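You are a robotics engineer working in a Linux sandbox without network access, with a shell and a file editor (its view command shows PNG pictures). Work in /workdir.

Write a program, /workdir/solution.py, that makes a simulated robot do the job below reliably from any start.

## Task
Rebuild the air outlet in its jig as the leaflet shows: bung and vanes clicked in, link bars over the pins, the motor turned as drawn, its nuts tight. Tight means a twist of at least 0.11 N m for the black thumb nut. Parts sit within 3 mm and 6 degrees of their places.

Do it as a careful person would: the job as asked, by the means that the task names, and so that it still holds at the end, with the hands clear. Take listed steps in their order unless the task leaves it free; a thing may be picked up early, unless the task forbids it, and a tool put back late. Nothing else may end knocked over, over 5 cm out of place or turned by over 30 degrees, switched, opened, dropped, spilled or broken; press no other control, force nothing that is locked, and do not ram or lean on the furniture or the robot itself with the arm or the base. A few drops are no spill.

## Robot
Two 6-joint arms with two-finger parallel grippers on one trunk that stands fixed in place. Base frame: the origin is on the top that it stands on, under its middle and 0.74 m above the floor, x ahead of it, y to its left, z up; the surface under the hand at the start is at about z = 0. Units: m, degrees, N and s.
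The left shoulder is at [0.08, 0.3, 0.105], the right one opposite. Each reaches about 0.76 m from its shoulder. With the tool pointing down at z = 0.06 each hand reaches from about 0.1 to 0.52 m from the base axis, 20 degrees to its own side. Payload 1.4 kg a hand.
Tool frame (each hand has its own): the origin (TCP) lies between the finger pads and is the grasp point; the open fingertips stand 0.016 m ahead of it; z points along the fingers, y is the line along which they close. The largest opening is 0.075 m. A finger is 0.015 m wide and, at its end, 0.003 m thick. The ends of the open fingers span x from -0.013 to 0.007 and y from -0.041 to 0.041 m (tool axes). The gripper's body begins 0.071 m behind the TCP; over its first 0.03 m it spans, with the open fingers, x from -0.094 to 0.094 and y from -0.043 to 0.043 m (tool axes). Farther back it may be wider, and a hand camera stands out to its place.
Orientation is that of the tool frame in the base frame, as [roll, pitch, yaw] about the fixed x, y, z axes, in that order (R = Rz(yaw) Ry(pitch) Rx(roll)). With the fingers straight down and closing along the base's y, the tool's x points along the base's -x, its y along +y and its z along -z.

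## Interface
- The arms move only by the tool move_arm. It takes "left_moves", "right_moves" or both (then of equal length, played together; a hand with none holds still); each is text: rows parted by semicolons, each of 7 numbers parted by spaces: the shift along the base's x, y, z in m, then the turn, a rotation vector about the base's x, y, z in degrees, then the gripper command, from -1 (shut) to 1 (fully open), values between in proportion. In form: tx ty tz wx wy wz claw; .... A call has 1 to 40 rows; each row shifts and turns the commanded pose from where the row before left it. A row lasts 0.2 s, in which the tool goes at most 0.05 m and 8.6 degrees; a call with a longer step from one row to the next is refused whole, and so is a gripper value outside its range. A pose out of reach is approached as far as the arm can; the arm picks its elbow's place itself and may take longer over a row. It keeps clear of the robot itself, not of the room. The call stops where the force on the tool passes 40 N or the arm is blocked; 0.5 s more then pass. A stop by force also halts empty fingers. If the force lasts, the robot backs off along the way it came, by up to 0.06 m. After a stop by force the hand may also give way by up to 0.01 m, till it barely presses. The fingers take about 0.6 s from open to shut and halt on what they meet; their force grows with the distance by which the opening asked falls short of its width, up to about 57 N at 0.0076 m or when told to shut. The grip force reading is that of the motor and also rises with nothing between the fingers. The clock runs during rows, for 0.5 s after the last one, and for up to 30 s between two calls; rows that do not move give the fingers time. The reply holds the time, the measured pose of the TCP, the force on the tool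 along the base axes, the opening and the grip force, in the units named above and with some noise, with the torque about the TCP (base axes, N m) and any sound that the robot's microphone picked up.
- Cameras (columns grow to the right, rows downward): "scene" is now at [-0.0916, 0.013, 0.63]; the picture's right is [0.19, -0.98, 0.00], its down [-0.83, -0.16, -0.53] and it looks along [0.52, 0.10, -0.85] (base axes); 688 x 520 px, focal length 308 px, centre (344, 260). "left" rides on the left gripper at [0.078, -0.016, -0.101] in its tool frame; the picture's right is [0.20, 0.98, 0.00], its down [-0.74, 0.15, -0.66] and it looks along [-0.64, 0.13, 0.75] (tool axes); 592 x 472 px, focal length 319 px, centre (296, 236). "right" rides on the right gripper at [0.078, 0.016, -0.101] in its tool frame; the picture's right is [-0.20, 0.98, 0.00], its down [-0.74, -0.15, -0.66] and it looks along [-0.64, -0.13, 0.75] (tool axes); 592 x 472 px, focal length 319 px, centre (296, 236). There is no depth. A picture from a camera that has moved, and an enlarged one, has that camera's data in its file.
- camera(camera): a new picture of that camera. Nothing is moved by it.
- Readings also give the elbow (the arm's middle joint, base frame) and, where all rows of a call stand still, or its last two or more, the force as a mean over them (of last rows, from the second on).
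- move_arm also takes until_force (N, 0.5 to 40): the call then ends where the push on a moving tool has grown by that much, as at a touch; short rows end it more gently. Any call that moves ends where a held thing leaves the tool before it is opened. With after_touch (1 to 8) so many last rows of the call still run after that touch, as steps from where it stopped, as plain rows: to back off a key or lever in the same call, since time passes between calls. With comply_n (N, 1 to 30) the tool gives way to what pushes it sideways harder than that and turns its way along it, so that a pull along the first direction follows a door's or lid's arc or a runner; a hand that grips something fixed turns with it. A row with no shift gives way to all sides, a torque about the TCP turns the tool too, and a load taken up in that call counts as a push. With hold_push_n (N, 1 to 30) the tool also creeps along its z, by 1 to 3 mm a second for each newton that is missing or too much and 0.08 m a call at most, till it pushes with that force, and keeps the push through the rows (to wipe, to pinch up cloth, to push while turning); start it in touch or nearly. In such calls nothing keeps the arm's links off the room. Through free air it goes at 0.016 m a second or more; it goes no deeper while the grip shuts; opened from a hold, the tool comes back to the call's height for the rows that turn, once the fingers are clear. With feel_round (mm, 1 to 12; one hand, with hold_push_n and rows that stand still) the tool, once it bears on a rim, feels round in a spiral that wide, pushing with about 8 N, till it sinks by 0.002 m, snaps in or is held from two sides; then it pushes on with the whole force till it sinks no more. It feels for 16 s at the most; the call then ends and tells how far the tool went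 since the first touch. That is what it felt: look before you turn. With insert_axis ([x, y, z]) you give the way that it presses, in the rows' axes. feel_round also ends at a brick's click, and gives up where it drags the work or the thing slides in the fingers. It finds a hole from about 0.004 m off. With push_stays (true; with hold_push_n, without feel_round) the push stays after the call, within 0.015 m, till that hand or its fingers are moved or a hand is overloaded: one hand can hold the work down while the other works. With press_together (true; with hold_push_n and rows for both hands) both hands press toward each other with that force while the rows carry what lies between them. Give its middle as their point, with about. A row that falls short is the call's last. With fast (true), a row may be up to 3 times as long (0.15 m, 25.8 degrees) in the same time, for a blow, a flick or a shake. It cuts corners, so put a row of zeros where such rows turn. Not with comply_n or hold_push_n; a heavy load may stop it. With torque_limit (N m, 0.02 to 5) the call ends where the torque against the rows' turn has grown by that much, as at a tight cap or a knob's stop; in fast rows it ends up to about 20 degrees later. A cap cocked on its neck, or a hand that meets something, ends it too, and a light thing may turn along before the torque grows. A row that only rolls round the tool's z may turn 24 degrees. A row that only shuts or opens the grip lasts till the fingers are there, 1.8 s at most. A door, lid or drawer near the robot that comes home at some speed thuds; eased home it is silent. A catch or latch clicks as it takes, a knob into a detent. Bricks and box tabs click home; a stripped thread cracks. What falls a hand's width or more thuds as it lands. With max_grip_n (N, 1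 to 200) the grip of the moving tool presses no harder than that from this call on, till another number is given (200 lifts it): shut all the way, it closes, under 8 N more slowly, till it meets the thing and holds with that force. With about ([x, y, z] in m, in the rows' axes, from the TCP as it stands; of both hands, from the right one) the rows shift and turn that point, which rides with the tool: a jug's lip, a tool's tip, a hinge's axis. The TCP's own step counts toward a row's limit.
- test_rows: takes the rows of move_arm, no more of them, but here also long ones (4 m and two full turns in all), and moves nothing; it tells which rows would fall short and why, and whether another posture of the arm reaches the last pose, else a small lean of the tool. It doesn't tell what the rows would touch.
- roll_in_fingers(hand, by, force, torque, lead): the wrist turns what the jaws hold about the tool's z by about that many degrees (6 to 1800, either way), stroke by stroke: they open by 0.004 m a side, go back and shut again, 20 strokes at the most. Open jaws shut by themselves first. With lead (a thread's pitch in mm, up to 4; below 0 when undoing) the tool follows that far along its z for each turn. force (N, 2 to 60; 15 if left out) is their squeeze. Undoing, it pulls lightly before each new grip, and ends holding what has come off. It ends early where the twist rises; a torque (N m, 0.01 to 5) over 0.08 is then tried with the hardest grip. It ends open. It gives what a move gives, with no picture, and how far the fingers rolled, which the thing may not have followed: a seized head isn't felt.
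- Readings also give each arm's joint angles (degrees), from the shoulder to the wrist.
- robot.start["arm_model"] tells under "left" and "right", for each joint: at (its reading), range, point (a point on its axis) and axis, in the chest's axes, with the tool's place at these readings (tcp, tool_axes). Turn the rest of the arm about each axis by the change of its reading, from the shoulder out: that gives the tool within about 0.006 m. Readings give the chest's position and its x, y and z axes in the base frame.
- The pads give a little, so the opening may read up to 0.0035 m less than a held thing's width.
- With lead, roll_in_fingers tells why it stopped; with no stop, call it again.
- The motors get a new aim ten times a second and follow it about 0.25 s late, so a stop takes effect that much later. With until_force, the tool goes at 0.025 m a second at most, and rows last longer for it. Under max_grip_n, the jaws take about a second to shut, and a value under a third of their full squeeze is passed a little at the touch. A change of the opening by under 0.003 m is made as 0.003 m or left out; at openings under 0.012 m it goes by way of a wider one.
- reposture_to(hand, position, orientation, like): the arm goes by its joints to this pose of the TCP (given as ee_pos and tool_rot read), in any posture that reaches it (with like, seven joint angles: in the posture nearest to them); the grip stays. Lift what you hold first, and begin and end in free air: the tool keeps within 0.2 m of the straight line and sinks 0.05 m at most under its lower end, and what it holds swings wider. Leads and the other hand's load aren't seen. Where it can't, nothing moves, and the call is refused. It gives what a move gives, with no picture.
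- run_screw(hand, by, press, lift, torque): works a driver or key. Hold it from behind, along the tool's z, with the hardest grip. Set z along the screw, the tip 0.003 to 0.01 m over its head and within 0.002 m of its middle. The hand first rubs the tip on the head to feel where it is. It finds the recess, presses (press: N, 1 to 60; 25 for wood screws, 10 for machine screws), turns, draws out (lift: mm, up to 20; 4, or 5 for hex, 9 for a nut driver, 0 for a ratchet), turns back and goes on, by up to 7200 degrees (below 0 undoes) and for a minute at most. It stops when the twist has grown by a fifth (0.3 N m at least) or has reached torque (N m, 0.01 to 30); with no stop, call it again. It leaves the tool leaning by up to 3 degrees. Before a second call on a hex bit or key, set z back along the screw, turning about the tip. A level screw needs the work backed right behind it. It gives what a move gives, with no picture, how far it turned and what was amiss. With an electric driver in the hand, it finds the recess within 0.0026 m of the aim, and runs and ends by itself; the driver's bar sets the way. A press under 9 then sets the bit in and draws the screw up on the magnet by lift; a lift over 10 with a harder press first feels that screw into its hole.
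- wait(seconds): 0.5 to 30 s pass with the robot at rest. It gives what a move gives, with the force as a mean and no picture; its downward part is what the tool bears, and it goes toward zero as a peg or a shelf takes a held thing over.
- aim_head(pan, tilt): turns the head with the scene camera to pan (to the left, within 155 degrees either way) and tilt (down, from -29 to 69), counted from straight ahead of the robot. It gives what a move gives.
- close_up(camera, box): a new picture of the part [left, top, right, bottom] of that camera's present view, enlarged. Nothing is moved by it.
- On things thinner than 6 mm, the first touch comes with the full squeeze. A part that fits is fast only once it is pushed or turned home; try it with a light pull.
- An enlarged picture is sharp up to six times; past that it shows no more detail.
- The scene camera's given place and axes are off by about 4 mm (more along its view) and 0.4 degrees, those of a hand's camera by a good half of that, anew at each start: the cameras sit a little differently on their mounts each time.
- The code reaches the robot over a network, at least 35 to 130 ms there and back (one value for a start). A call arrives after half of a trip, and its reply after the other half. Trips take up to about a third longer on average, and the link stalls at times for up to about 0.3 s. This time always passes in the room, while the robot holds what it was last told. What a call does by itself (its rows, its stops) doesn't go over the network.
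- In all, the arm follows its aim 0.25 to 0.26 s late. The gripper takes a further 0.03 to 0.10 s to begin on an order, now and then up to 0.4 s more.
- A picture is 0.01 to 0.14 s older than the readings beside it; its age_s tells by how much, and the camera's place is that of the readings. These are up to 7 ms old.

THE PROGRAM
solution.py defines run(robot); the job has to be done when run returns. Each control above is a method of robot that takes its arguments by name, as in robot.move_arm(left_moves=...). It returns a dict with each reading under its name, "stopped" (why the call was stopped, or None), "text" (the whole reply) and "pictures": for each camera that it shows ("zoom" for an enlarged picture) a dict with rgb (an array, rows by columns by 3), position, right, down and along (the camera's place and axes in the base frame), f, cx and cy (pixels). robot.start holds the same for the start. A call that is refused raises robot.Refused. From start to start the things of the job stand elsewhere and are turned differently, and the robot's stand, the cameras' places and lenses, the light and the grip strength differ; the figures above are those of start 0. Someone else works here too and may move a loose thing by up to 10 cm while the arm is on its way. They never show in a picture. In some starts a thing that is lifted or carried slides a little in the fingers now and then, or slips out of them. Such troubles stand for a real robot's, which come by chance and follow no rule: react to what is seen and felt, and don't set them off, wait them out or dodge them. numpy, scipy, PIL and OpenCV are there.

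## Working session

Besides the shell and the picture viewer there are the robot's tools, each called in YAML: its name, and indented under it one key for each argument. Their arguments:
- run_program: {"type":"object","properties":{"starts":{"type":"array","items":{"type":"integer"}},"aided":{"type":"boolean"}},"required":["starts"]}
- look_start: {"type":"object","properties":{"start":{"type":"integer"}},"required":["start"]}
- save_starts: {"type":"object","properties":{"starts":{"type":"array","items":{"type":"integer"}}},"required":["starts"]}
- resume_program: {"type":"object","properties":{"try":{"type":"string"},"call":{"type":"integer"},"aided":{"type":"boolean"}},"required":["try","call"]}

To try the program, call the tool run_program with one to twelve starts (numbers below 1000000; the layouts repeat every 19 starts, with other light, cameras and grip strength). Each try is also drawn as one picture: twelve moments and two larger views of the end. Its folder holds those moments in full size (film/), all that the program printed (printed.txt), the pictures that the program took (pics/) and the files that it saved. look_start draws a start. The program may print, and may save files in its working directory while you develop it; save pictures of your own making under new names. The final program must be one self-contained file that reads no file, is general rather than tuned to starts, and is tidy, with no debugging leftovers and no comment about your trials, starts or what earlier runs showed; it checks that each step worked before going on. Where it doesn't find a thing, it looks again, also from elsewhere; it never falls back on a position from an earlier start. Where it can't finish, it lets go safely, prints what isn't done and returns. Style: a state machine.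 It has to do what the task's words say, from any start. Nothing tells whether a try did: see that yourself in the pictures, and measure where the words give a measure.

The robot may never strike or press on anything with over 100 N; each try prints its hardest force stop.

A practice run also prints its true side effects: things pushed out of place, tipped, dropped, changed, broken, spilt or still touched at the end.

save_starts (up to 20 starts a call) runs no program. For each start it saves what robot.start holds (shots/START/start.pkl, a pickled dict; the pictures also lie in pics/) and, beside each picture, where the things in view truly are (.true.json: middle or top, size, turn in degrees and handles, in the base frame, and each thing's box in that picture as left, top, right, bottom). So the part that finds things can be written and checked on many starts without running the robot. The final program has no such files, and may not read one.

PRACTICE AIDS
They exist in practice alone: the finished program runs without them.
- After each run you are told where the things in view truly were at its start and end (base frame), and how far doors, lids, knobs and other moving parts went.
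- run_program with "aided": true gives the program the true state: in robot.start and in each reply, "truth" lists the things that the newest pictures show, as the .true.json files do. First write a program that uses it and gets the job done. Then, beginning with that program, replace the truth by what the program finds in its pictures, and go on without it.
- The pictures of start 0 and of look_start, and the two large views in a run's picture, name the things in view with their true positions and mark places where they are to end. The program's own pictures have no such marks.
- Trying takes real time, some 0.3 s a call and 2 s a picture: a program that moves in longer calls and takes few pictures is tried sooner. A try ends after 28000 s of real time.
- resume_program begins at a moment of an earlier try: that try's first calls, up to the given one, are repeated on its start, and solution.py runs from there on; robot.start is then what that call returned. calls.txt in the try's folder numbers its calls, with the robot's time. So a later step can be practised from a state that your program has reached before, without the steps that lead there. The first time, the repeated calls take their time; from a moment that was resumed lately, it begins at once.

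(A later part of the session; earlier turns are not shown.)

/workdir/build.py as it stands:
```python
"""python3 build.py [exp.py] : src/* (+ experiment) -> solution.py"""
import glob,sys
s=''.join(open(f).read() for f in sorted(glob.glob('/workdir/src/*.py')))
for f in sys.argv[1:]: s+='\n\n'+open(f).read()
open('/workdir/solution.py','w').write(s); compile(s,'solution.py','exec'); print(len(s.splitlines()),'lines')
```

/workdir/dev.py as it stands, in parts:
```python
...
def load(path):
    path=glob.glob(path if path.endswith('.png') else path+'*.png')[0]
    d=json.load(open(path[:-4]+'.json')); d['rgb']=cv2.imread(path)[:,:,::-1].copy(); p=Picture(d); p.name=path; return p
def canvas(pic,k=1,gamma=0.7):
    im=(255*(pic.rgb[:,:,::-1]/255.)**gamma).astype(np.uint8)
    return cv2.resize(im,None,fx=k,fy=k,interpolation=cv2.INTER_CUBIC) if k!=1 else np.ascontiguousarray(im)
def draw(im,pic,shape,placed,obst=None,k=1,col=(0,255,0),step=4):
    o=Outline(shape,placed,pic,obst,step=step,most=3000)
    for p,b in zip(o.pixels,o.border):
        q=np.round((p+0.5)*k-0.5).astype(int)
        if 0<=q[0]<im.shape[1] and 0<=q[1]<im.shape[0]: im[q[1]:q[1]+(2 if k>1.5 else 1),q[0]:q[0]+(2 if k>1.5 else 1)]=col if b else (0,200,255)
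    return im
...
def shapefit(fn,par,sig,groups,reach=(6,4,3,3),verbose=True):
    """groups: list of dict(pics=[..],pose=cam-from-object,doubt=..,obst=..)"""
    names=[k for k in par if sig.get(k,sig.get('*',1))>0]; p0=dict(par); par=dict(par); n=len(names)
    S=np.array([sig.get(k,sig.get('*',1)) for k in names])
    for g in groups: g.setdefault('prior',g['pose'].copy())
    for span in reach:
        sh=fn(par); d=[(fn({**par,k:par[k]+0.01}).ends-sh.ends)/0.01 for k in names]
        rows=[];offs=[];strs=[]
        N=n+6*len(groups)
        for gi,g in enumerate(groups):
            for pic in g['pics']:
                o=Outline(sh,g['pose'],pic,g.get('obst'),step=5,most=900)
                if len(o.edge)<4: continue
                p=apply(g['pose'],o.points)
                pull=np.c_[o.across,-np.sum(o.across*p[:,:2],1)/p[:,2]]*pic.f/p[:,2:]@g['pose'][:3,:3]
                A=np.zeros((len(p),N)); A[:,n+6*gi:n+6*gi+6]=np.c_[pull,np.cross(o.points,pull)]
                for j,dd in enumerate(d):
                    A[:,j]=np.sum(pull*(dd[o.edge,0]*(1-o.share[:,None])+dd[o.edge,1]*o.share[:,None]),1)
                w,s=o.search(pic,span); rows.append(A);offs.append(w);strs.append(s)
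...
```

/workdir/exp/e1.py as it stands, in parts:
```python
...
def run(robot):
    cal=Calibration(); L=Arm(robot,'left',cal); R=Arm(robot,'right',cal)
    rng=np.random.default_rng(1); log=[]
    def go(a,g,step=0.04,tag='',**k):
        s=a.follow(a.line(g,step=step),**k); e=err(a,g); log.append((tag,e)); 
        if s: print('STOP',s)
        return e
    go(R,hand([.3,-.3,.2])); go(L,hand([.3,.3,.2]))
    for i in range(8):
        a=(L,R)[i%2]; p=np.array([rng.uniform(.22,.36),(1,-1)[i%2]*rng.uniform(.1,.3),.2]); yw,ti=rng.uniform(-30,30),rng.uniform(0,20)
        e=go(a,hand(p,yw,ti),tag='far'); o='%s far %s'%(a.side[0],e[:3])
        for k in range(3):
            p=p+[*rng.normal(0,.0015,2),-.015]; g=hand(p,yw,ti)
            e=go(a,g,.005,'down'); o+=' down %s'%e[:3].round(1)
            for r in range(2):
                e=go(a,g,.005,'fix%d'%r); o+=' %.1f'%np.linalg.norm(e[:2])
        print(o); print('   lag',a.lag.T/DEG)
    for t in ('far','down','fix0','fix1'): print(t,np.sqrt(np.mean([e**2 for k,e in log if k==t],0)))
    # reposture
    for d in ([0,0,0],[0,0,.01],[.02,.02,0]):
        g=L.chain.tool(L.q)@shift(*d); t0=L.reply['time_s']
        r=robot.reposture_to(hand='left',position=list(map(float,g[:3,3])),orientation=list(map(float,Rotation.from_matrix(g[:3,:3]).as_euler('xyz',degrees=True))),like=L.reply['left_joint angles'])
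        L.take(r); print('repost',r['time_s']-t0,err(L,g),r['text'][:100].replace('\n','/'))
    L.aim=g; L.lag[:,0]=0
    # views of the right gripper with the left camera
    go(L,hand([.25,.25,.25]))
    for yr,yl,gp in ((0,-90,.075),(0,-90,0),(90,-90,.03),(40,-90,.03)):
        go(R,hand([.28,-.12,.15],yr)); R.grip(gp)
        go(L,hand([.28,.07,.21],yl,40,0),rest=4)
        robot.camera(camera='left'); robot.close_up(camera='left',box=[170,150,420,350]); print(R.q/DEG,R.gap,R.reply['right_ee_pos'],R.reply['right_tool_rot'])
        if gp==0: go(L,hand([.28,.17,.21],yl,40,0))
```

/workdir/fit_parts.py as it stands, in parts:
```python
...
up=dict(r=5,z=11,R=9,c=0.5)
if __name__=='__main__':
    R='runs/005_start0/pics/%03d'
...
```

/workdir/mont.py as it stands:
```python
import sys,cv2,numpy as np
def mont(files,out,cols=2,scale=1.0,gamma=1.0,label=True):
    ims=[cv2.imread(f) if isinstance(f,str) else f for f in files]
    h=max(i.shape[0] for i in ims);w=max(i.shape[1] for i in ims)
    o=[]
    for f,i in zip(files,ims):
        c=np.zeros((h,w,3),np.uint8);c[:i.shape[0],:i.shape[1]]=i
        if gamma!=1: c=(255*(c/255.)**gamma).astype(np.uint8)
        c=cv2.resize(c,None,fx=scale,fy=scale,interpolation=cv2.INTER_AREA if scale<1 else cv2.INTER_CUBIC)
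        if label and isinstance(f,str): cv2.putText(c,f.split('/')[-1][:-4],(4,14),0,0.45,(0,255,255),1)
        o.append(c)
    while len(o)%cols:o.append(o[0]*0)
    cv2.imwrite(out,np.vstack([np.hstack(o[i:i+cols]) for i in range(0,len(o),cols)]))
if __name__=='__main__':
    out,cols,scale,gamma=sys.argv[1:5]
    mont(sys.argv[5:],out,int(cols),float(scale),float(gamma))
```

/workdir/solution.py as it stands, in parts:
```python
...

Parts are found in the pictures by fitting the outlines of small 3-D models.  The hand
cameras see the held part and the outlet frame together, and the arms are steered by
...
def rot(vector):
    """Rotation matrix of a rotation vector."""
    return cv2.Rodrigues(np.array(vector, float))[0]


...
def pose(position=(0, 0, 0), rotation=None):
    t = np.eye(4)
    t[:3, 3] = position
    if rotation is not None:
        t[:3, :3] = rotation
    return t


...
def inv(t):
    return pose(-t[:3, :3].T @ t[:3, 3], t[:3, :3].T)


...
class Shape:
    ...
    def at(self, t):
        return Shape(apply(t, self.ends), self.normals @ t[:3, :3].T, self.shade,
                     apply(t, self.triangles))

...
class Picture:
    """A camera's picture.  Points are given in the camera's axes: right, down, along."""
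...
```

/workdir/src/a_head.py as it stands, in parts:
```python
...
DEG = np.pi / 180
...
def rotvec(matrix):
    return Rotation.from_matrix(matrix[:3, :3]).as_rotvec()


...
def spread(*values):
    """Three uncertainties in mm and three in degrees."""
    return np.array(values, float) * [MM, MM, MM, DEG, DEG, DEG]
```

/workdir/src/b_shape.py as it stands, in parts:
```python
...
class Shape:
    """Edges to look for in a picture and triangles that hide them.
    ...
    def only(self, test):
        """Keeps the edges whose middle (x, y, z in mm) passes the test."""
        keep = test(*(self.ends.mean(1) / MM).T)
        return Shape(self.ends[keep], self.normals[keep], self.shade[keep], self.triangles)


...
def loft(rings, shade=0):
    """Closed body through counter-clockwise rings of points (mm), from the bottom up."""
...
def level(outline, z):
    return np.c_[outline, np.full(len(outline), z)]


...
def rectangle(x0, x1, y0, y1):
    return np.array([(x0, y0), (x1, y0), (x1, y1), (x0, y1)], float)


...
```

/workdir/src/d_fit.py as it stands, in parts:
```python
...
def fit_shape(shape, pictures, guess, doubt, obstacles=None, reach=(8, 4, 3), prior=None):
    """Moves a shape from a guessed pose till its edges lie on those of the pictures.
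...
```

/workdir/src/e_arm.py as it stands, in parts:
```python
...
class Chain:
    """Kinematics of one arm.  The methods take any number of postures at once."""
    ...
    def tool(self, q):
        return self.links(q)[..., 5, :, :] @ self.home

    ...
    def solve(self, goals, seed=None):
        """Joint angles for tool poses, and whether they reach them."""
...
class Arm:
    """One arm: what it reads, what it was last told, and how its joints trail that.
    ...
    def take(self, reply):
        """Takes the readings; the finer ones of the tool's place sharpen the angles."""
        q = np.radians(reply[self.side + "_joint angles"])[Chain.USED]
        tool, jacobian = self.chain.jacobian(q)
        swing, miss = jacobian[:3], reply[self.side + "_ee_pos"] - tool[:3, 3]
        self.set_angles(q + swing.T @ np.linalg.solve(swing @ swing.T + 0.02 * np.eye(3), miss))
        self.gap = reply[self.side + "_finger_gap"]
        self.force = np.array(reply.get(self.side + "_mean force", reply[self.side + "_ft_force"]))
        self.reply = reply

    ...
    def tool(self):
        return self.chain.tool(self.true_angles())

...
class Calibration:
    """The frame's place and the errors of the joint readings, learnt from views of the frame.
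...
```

```bash
cd /workdir && cat > mock.py <<'EOF'
"""python3 mock.py start : runs solution.py on a kinematic stand-in (start pictures only)"""
import sys,pickle,runpy,numpy as np
from scipy.spatial.transform import Rotation as Ro
import dev as D
class Mock:
    class Refused(Exception): pass
    def __init__(s,n):
        s.start=pickle.load(open('/workdir/shots/%d/start.pkl'%n,'rb')); s.c={h:D.Chain(s.start,h) for h in('left','right')}
        s.q={h:c.at.copy() for h,c in s.c.items()}; s.aim={h:c.home.copy() for h,c in s.c.items()}; s.g={h:1. for h in s.c}; s.t=0
    def reply(s):
        r=dict(stopped=None,text='',time_s=s.t,pictures={})
        for h,c in s.c.items():
            T=c.tool(s.q[h]); r[h+'_ee_pos']=T[:3,3].round(4); r[h+'_tool_rot']=Ro.from_matrix(T[:3,:3]).as_euler('xyz',degrees=True).round(1)
            r[h+'_joint angles']=list(np.insert(np.degrees(s.q[h]),2,0).round(1)); r[h+'_finger_gap']=(s.g[h]+1)*.0375; r[h+'_ft_force']=[0,0,0]; r[h+'_finger_force']=0; r[h+'_wrist_torque']=[0,0,0]
        return r
    def step(s,h):
        c,ok=s.c[h].solve(s.aim[h],s.q[h])
        if not ok: print('MOCK unreachable',h,s.aim[h][:3,3])
        s.q[h]=np.clip(s.q[h],c-D.Arm.BAND*1.1,c+D.Arm.BAND*1.1)
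    def move_arm(s,**k):
        for h in s.c:
            rows=k.get(h+'_moves')
            if not rows: continue
            rows=np.array([r.split() for r in rows.split(';')],float); assert len(rows)<=40
            for r in rows:
                assert np.linalg.norm(r[:3])<=.05 and np.linalg.norm(r[3:6])<=8.6,r
                s.aim[h]=D.pose(s.aim[h][:3,3]+r[:3],D.rot(np.radians(r[3:6]))@s.aim[h][:3,:3]); s.g[h]=r[6]; s.step(h); s.t+=.2
        return s.reply()
    def reposture_to(s,hand,position,orientation,like=None):
        s.aim[hand]=D.pose(position,Ro.from_euler('xyz',orientation,degrees=True).as_matrix()); s.step(hand); return s.reply()
    def camera(s,camera):
        p=dict(s.start['pictures'][camera])
        if camera in s.c:
            T=s.c[camera].tool(s.q[camera])@D.inv(s.c[camera].home)@D.Picture(p).pose
            p.update(position=T[:3,3],right=T[:3,0],down=T[:3,1],along=T[:3,2])
        return dict(pictures={camera:p})
    def close_up(s,camera,box): return dict(pictures={'zoom':s.camera(camera)['pictures'][camera]})
    def __getattr__(s,n): return lambda **k:s.reply()
if __name__=='__main__':
    import os; os.chdir('/workdir/tmp'); runpy.run_path('/workdir/solution.py')['run'](Mock(int(sys.argv[1])))
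EOF
sed -i 's/go(R,hand(\[.3,-.3,.2\])); go(L,hand(\[.3,.3,.2\]))/go(R,hand([.3,-.3,.17],0,10)); go(L,hand([.3,.3,.17],0,10))/; s/rng.uniform(.1,.3),.2\]/rng.uniform(.1,.3),.165]/; s/rng.uniform(0,20)/rng.uniform(5,20)/; s/go(L,hand(\[.25,.25,.25\]))/go(L,hand([.25,.25,.21],-30,30))/' exp/e1.py; python3 build.py exp/e1.py; python3 mock.py 0 2>&1 | tail -14
```

```text
660 lines
r far [-0.1   0.03 -0.  ] down [ 0.1  0.3 -0. ] 0.3 0.3 down [ 0.1 -0.1 -0. ] 0.2 0.2 down [-0.  -0.1 -0.1] 0.1 0.1
   lag [[ 0.01  0.03 -0.01  0.02  0.02 -0.02]
 [ 0.54  1.21  1.11  1.67  1.25  1.04]]
far [0.44 0.35 0.05 0.06 0.08 0.08]
down [0.13 0.26 0.07 0.05 0.04 0.05]
fix0 [0.13 0.26 0.07 0.05 0.04 0.05]
fix1 [0.13 0.26 0.07 0.05 0.04 0.05]
repost 10.400000000000148 [0. 0. 0. 0. 0. 0.] 
repost 0.0 [-2.75 -0.46  5.64  0.02  0.06  0.1 ] 
repost 0.0 [10.4  -5.75  3.38 -0.64 -1.6   0.61] 
[34.27 10.62 87.32 82.1  90.02 34.2 ] 0.075 [ 0.28 -0.12  0.15] [-179.9   -0.  -180. ]
[34.27 10.62 87.32 82.1  90.02 34.2 ] 0.0 [ 0.28 -0.12  0.15] [-179.9   -0.  -180. ]
[ 45.49   9.38  88.82  81.83  90.01 -44.5 ] 0.03 [ 0.28 -0.12  0.15] [-180.   -0.  -90.]
[39.39 12.57 84.97 82.49 90.01 -0.6 ] 0.03 [ 0.28 -0.12  0.15] [-180.   -0. -140.]
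```

run_program:
  starts: [0]

```text
start 0: the program ran to its end; ended at 168 s after 107 calls; force stops 0; side effects: none; picture: runs/009_start0/film.png
truly, at the start (base frame, m): link bar middle [0.384, 0.477, 0.021], turned -112.0 degrees; link bar middle [0.43, 0.459, 0.021], turned -112.0 degrees; swing motor middle [0.371, -0.34, 0.019], turned -14.0 degrees; air vane middle [0.475, 0.282, 0.042], turned -95.0 degrees; air vane middle [0.471, 0.242, 0.042], turned -95.0 degrees; air vane middle [0.467, 0.202, 0.042], turned -95.0 degrees; air vane middle [0.464, 0.162, 0.042], turned -95.0 degrees; air vane middle [0.434, -0.113, 0.042], turned -96.0 degrees; air vane middle [0.43, -0.153, 0.042], turned -96.0 degrees; air vane middle [0.426, -0.193, 0.042], turned -96.0 degrees; air vane middle [0.422, -0.233, 0.042], turned -96.0 degrees; black thumb nut middle [0.236, -0.189, 0.009], turned -10.0 degrees; black thumb nut middle [0.506, -0.105, 0.009], turned 124.0 degrees; drain bung middle [0.521, -0.312, 0.013], turned 178.0 degrees; motor board middle [0.402, -0.36, 0.01], turned -90.0 degrees; vane board middle [0.473, 0.222, 0.01], turned -95.0 degrees
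truly, at the end (base frame, m): link bar middle [0.384, 0.477, 0.021], turned -112.0 degrees; link bar middle [0.43, 0.459, 0.021], turned -112.0 degrees; swing motor middle [0.371, -0.34, 0.019], turned -14.0 degrees; air vane middle [0.475, 0.282, 0.042], turned -95.0 degrees; air vane middle [0.471, 0.242, 0.042], turned -95.0 degrees; air vane middle [0.467, 0.202, 0.042], turned -95.0 degrees; air vane middle [0.464, 0.162, 0.042], turned -95.0 degrees; air vane middle [0.434, -0.113, 0.042], turned -96.0 degrees; air vane middle [0.43, -0.153, 0.042], turned -96.0 degrees; air vane middle [0.426, -0.193, 0.042], turned -96.0 degrees; air vane middle [0.422, -0.233, 0.042], turned -96.0 degrees; black thumb nut middle [0.236, -0.189, 0.009], turned -10.0 degrees; black thumb nut middle [0.506, -0.105, 0.009], turned 124.0 degrees; drain bung middle [0.521, -0.312, 0.013], turned 178.0 degrees; outlet frame middle [0.318, 0.055, 0.022], turned -90.0 degrees; vane board middle [0.432, -0.173, 0.01], turned -96.0 degrees
 0.3 0.2
   lag [[-0.05 -0.14 -0.11 -0.   -0.18 -0.07]
 [ 0.23  0.96  1.01  1.1   0.86  0.83]]
r far [ 1.43 -0.4  -2.59] down [-0.8 -0.1 -2.2] 1.4 0.8 down [ 0.1 -0.4 -2.2] 0.4 0.6 down [-0.6  0.5  1.5] 0.2 1.3
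   lag [[ 0.03 -0.27 -0.3   0.11  0.04  0.15]
 [ 0.62  0.93  1.07  1.32  1.04  0.97]]
l far [-0.4  -2.12  0.91] down [ 1.3  1.1 -1.6] 1.3 0.8 down [-0.1  1.3 -3.1] 0.7 0.9 down [0.3 0.2 1.5] 0.4 0.3
   lag [[-0.08 -0.37 -0.14 -0.03 -0.02 -0.06]
 [ 0.24  1.03  0.94  1.04  0.87  0.83]]
r far [-0.07  0.48  1.21] down [ 0.4 -0.2 -0.7] 0.2 0.0 down [ 0.5 -1.4 -0.8] 0.2 0.1 down [0.8 0.3 0.1] 1.3 1.0
   lag [[ 0.09 -0.19 -0.28  0.12 -0.05  0.11]
 [ 0.37  0.87  1.09  1.27  1.11  0.98]]
l far [-0.63  0.64 -1.2 ] down [-0.8  0.1 -1.2] 0.7 0.8 down [0.2 0.2 1.5] 1.1 1.7 down [-0.   0.1  0.8] 1.0 0.8
   lag [[ 0.   -0.18 -0.23 -0.01  0.08 -0.03]
 [ 0.15  1.19  1.1   1.3   0.75  0.83]]
r far [-0.25  0.27  0.96] down [ 0.4 -0.7 -1.1] 1.1 0.4 down [-0.8  1.1  1.7] 0.5 1.2 down [-0.9 -0.1 -4.3] 0.8 1.1
   lag [[ 0.12 -0.3  -0.17  0.07 -0.11 -0.  ]
 [ 0.41  1.28  0.91  1.25  0.95  0.94]]
l far [-2.68  2.25  2.37] down [ 0.5 -0.3 -1.2] 0.5 1.2 down [ 0.5  0.8 -1. ] 0.1 0.3 down [ 0.9 -1.3  0.2] 0.5 0.9
   lag [[ 0.09  0.09 -0.34  0.05  0.07  0.32]
 [ 0.21  0.75  1.01  0.98  0.75  0.69]]
r far [-0.1  -0.21  4.55] down [-1.5 -0.6 -3.8] 3.0 1.1 down [0.2 1.6 0. ] 1.2 0.3 down [1.  0.9 0.9] 0.9 0.9
   lag [[ 0.01 -0.15 -0.19 -0.13 -0.02  0.06]
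 [ 0.59  0.82  1.26  1.34  0.89  0.9 ]]
far [1.33 1.34 2.17 0.23 0.48 0.2 ]
down [0.68 0.8  1.74 0.17 0.3  0.2 ]
fix0 [0.67 0.74 1.21 0.13 0.21 0.18]
fix1 [0.52 0.67 0.68 0.09 0.16 0.13]
repost 17.099999999999994 [ 0.47 -0.05  0.58 -0.03 -0.12  0.03] time_s: 135.0/left_ee_pos: [0.2194, 0.229, 0.1203]/left_tool_rot: [-179.9, 17.5, -166.8]/left_ft_for
repost 0.9000000000000057 [-2.33  0.01  4.9   0.07  0.08  0.35] time_s: 135.9/left_ee_pos: [0.22, 0.2298, 0.1157]/left_tool_rot: [-180.0, 17.4, -166.4]/left_ft_forc
repost 0.9000000000000057 [ 8.17 -4.3   4.54 -0.71 -1.74  0.45] time_s: 136.8/left_ee_pos: [0.2049, 0.2403, 0.1142]/left_tool_rot: [-178.8, 19.0, -165.6]/left_ft_fo
[34.79 10.15 87.2  81.96 90.01 34.5 ] 0.0749 [0.2789, -0.1175, 0.1525] [179.6, 0.6, -179.7]
[34.17 10.74 87.91 81.87 90.12 34.3 ] 0.0 [0.2795, -0.1213, 0.147] [-179.6, -0.3, 179.9]
[ 45.29   9.83  89.2   81.37  89.91 -44.41] 0.03 [0.2811, -0.12, 0.146] [179.7, -0.1, -90.3]
[39.29 12.68 85.04 82.25 90.21 -0.8 ] 0.03 [0.2812, -0.1205, 0.149] [-179.8, 0.1, -139.9]
```

```bash
cd /workdir && R=runs/009_start0/pics; ls $R | grep png | tr '\n' ' '; python3 mont.py tmp/a.png 2 1.1 0.5 $R/*zoom.png
```

```text
000_left.png 000_right.png 000_scene.png 112_left.png 113_zoom.png 118_left.png 119_zoom.png 125_left.png 126_zoom.png 131_left.png 132_zoom.png 
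```

View /workdir/tmp/a.png

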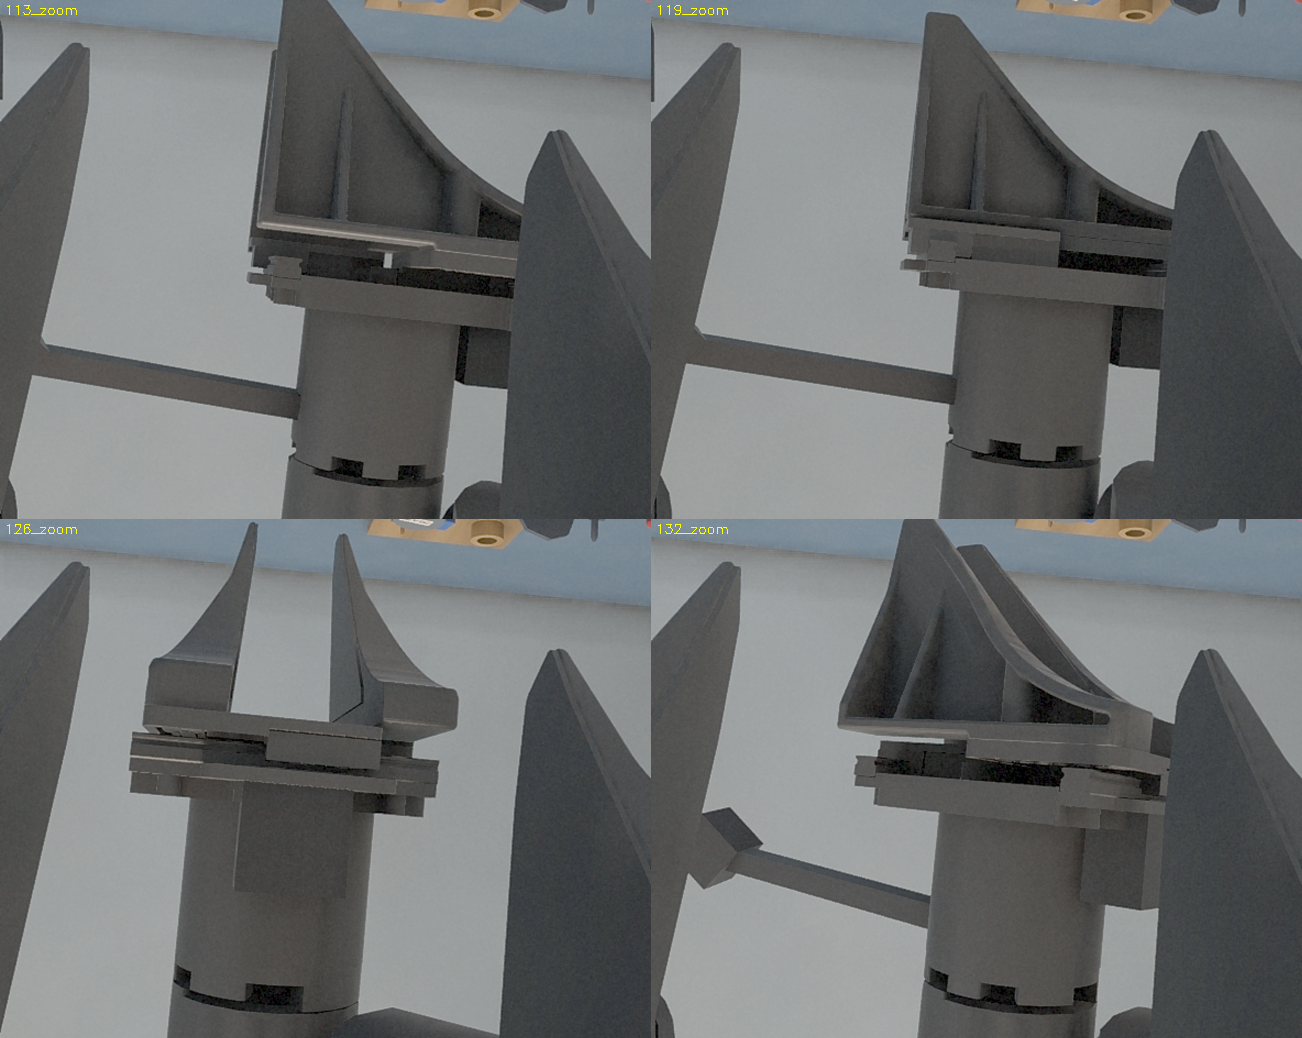

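```bash
cd /workdir && sed -i "s/        sh=fn(par); d=\[(fn({\*\*par,k:par\[k\]+0.01}).ends-sh.ends)\/0.01 for k in names\]/        cache={}/; s/            for pic in g\['pics'\]:/            a=g.get('arg',())\n            if a not in cache:\n                sh=fn(par,*a); cache[a]=sh,[(fn({**par,k:par[k]+0.01},*a).ends-sh.ends)\/0.01 for k in names]\n            sh,d=cache[a]\n            for pic in g['pics']:/" dev.py && cat > fit_fingers.py <<'EOF'
from dev import *
Z=[-42,-25,-8,4,14.5,16]
def fingers(p,gap):
    out=Shape()
    for s in (1,-1):
        rings=[]
        for i,z in enumerate(Z):
            a,b=sorted((s*(gap/2+p['r%d'%i]),s*(gap/2+p['t%d'%i])))
            rings.append(level(rectangle(p['f%d'%i],p['n%d'%i],a,b),z+p['z%d'%i]))
        out+=loft(rings,-1)
    return out.only(lambda x,y,z:z>-38)
par={}
for i,(n,f,t,r) in enumerate([(5,-60,22,1.5),(4.5,-38,13.5,.7),(4,-22,5.5,0),(4,-14,4,0),(3.5,-8,3,0),(2.5,-6.5,2,.3)]):
    par.update({'n%d'%i:n,'f%d'%i:f,'t%d'%i:t,'r%d'%i:r,'z%d'%i:0})
sig={'*':2,'z0':0,'z1':0,'z2':4,'z3':0,'z4':1,'z5':.3,'r2':.05,'r3':.05,'r4':.05}
gs=[]
D=spread(2.5,2.5,2.5,.3,.3,.3)
def add(pics,s,h,gap):
    M=inv(Chain(s,h).home)@Picture(s['pictures'][h]).pose
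    gs.append(dict(pics=pics,pose=inv(M),doubt=D,arg=(gap,),M=M,h=h))
for i in range(0,19):
    s=pickle.load(open('shots/%d/start.pkl'%i,'rb'))
    for h in('left','right'): add([Picture(s['pictures'][h])],s,h,75.)
s=pickle.load(open('shots/0/start.pkl','rb'))
L=pickle.load(open('runs/005_start0/log.pkl','rb')); gaps=[r.get('right_finger_gap') for n,k,r in L]
R='runs/005_start0/pics/%03d'
for i in (112,115,118): add([load(R%i),load(R%(i+1))],s,'right',round(gaps[i-1]*1000,1)); print(gaps[i-1])
add([load('runs/009_start0/pics/113'),load('runs/009_start0/pics/112')],s,'left',75.)
for g in gs:
    g['prior']=g['pose'].copy(); g['pose']=fit_shape(fingers(par,*g['arg']),g['pics'],g['pose'],D,reach=(16,10,6)).pose
par=shapefit(fingers,par,sig,gs,reach=(8,6,4,3,3))
for h in ('left','right'):
    A=np.array([np.r_[g['M'][:3,3],inv(g['pose'])[:3,3]]*1000 for g in gs[:38] if g['h']==h]); print(h,'given,fit mean',A.mean(0),'sd',A.std(0),'diff sd',(A[:,:3]-A[:,3:]).std(0))
for g in [gs[0],gs[1]]+gs[38:]: print(g['h'],inv(g['pose'])[:3,3]*1000,rotvec(g['pose']@g['M'])/DEG)
ims=[draw(canvas(g['pics'][k],1,.5),g['pics'][k],fingers(par,*g['arg']),g['pose'],step=4,col=(0,0,255)) for g,k in ((gs[38],1),(gs[39],1),(gs[40],1),(gs[41],0),(gs[5],0),(gs[8],0))]
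mont(ims,'tmp/a.png',3,.9)
EOF
python3 fit_fingers.py
```

```text
Traceback (most recent call last):
  File "/workdir/fit_fingers.py", line 27, in <module>
    for i in (112,115,118): add([load(R%i),load(R%(i+1))],s,'right',round(gaps[i-1]*1000,1)); print(gaps[i-1])
                                                                          ~~~~^^^^^
IndexError: list index out of range
```

View /workdir/tmp/a.png

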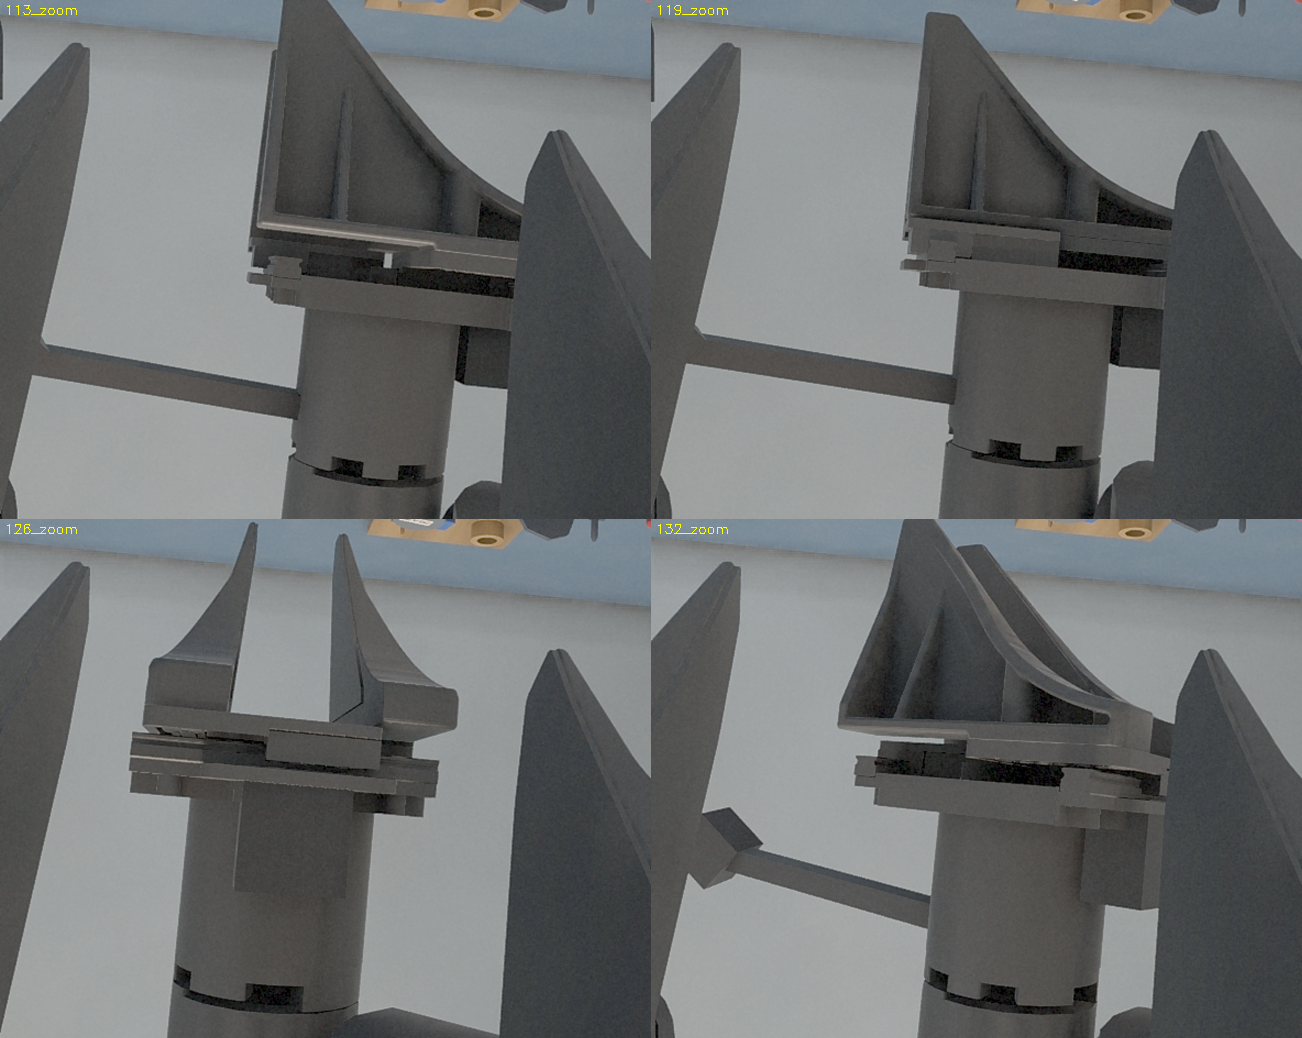

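```bash
cd /workdir && python3 - <<'EOF'
s=open('fit_fingers.py').read()
s=s.replace("gaps=[r.get('right_finger_gap') for n,k,r in L]","gaps=[L[i-1][2].get('right_finger_gap') for i,(n,k,r) in enumerate(L) if n=='camera'][-3:]; print(gaps)")
s=s.replace("for i in (112,115,118): add([load(R%i),load(R%(i+1))],s,'right',round(gaps[i-1]*1000,1)); print(gaps[i-1])","for i,g in zip((112,115,118),gaps): add([load(R%i),load(R%(i+1))],s,'right',round(g*1000,1))")
open('fit_fingers.py','w').write(s)
EOF
python3 fit_fingers.py
```

```text
[0.0, 0.0148, 0.0371]
rms 0.26 inl 0.69 n0=6.71(0.35) f0=-55.07(0.55) t0=19.27(0.18) r0=2.29(0.06) n1=6.48(0.34) f1=-40.09(0.49) t1=12.35(0.17) r1=1.38(0.05) n2=6.76(0.34) f2=-26.89(0.42) t2=6.65(0.09) r2=0.27(0.04) z2=-3.60(0.42) n3=6.27(0.34) f3=-14.59(0.45) t3=4.40(0.09) r3=-0.15(0.04) n4=6.08(0.35) f4=-4.74(0.43) t4=2.50(0.08) r4=-0.12(0.04) z4=0.03(0.36) n5=2.45(1.96) f5=-6.51(1.44) t5=2.00(2.00) r5=0.52(0.21) z5=-0.00(0.30)
left given,fit mean [  78.31  -16.1  -101.51   77.67  -16.01 -100.08] sd [0.51 0.63 0.21 2.32 1.56 2.11] diff sd [2.35 1.72 2.08]
right given,fit mean [  78.12   16.31 -100.12   77.69   16.23 -100.06] sd [0.61 0.49 0.22 1.93 1.56 2.25] diff sd [1.99 1.87 2.33]
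left [ 75.34 -14.49 -98.86] [ 0.01 -0.04  0.11]
right [  80.96   18.46 -104.71] [ 0.06 -0.01 -0.06]
right [  81.75   18.41 -105.94] [-0.51 -0.1  -0.24]
right [  77.65   16.99 -100.96] [-0.26 -0.29  0.01]
right [  80.96   18.01 -104.64] [ 0.14 -0.19 -0.11]
left [ 75.63 -14.42 -98.71] [0.23 0.03 0.17]
```

View /workdir/tmp/a.png

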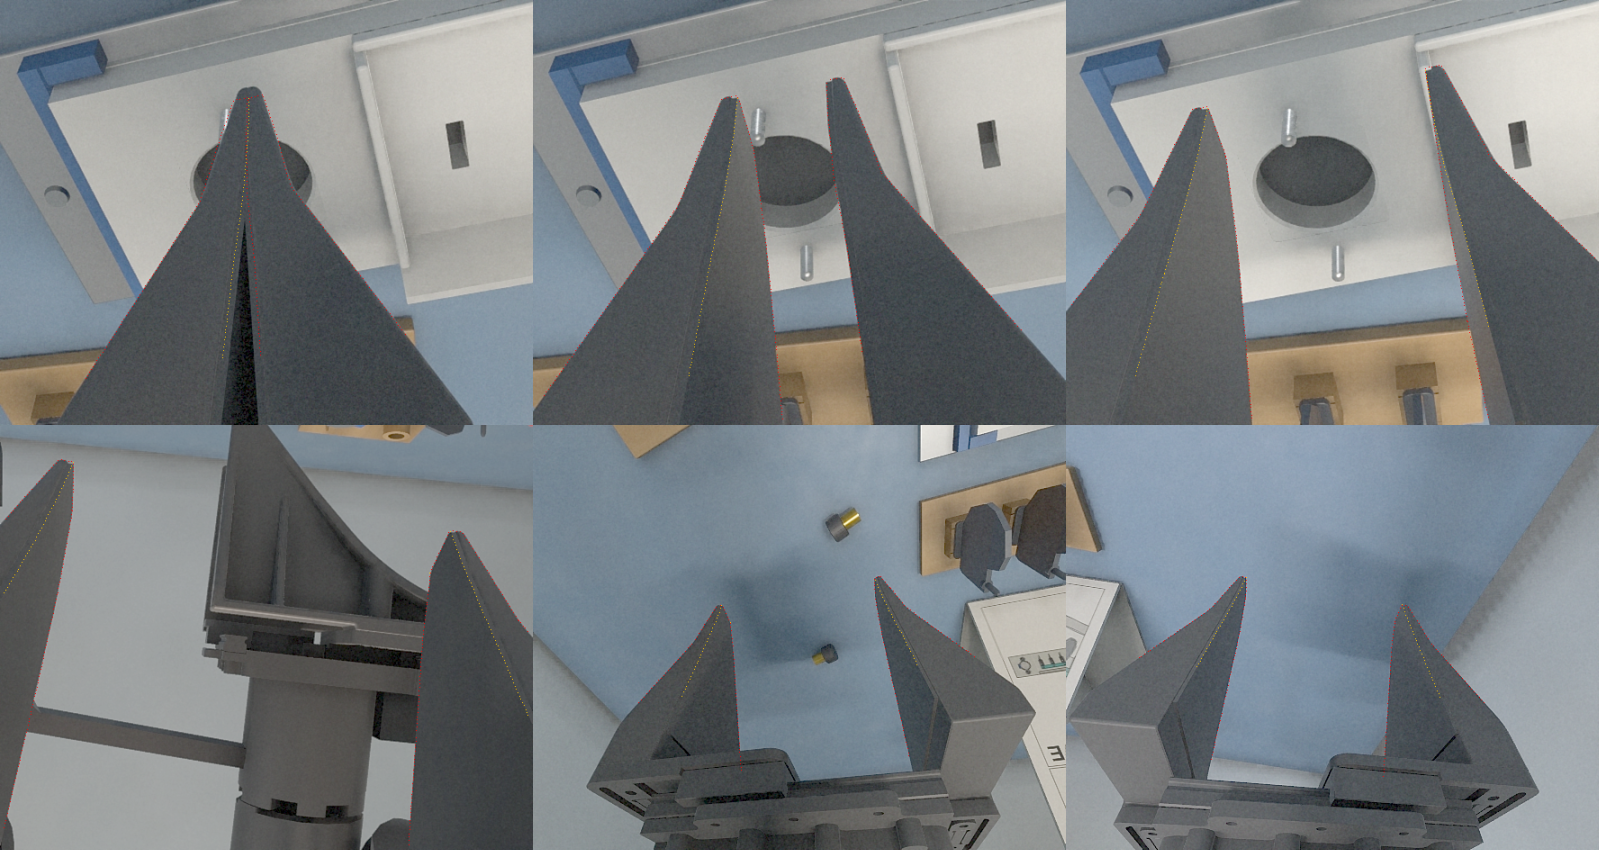

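```bash
cd /workdir && cat > t1.py <<'EOF'
from dev import *
L=pickle.load(open('runs/006_start3/log.pkl','rb')); c=Chain(L[0][2],'right')
print('start',(inv(c.home)@Picture(L[0][2]['pictures']['right']).pose)[:3,3]*1000)
o=[]
for i,(n,k,r) in enumerate(L):
    if n=='camera' and 'right_ee_pos' in L[i-1][2]:
        p=L[i-1][2]; T=pose(p['right_ee_pos'],Rotation.from_euler('xyz',p['right_tool_rot'],degrees=True).as_matrix())
        M=inv(T)@Picture(r['pictures']['right']).pose; o.append(np.r_[M[:3,3]*1000,M[:3,:3].ravel()])
o=np.array(o); np.set_printoptions(precision=4); print(np.median(o,0),o.std(0)[:3])
EOF
python3 t1.py
```

```text
start [  78.11   17.12 -100.02]
[  78.2388   17.0267 -100.0346   -0.2039   -0.7378   -0.6435    0.979    -0.152    -0.1356    0.0023   -0.6576    0.7533] [0.1458 0.1547 0.1854]
```

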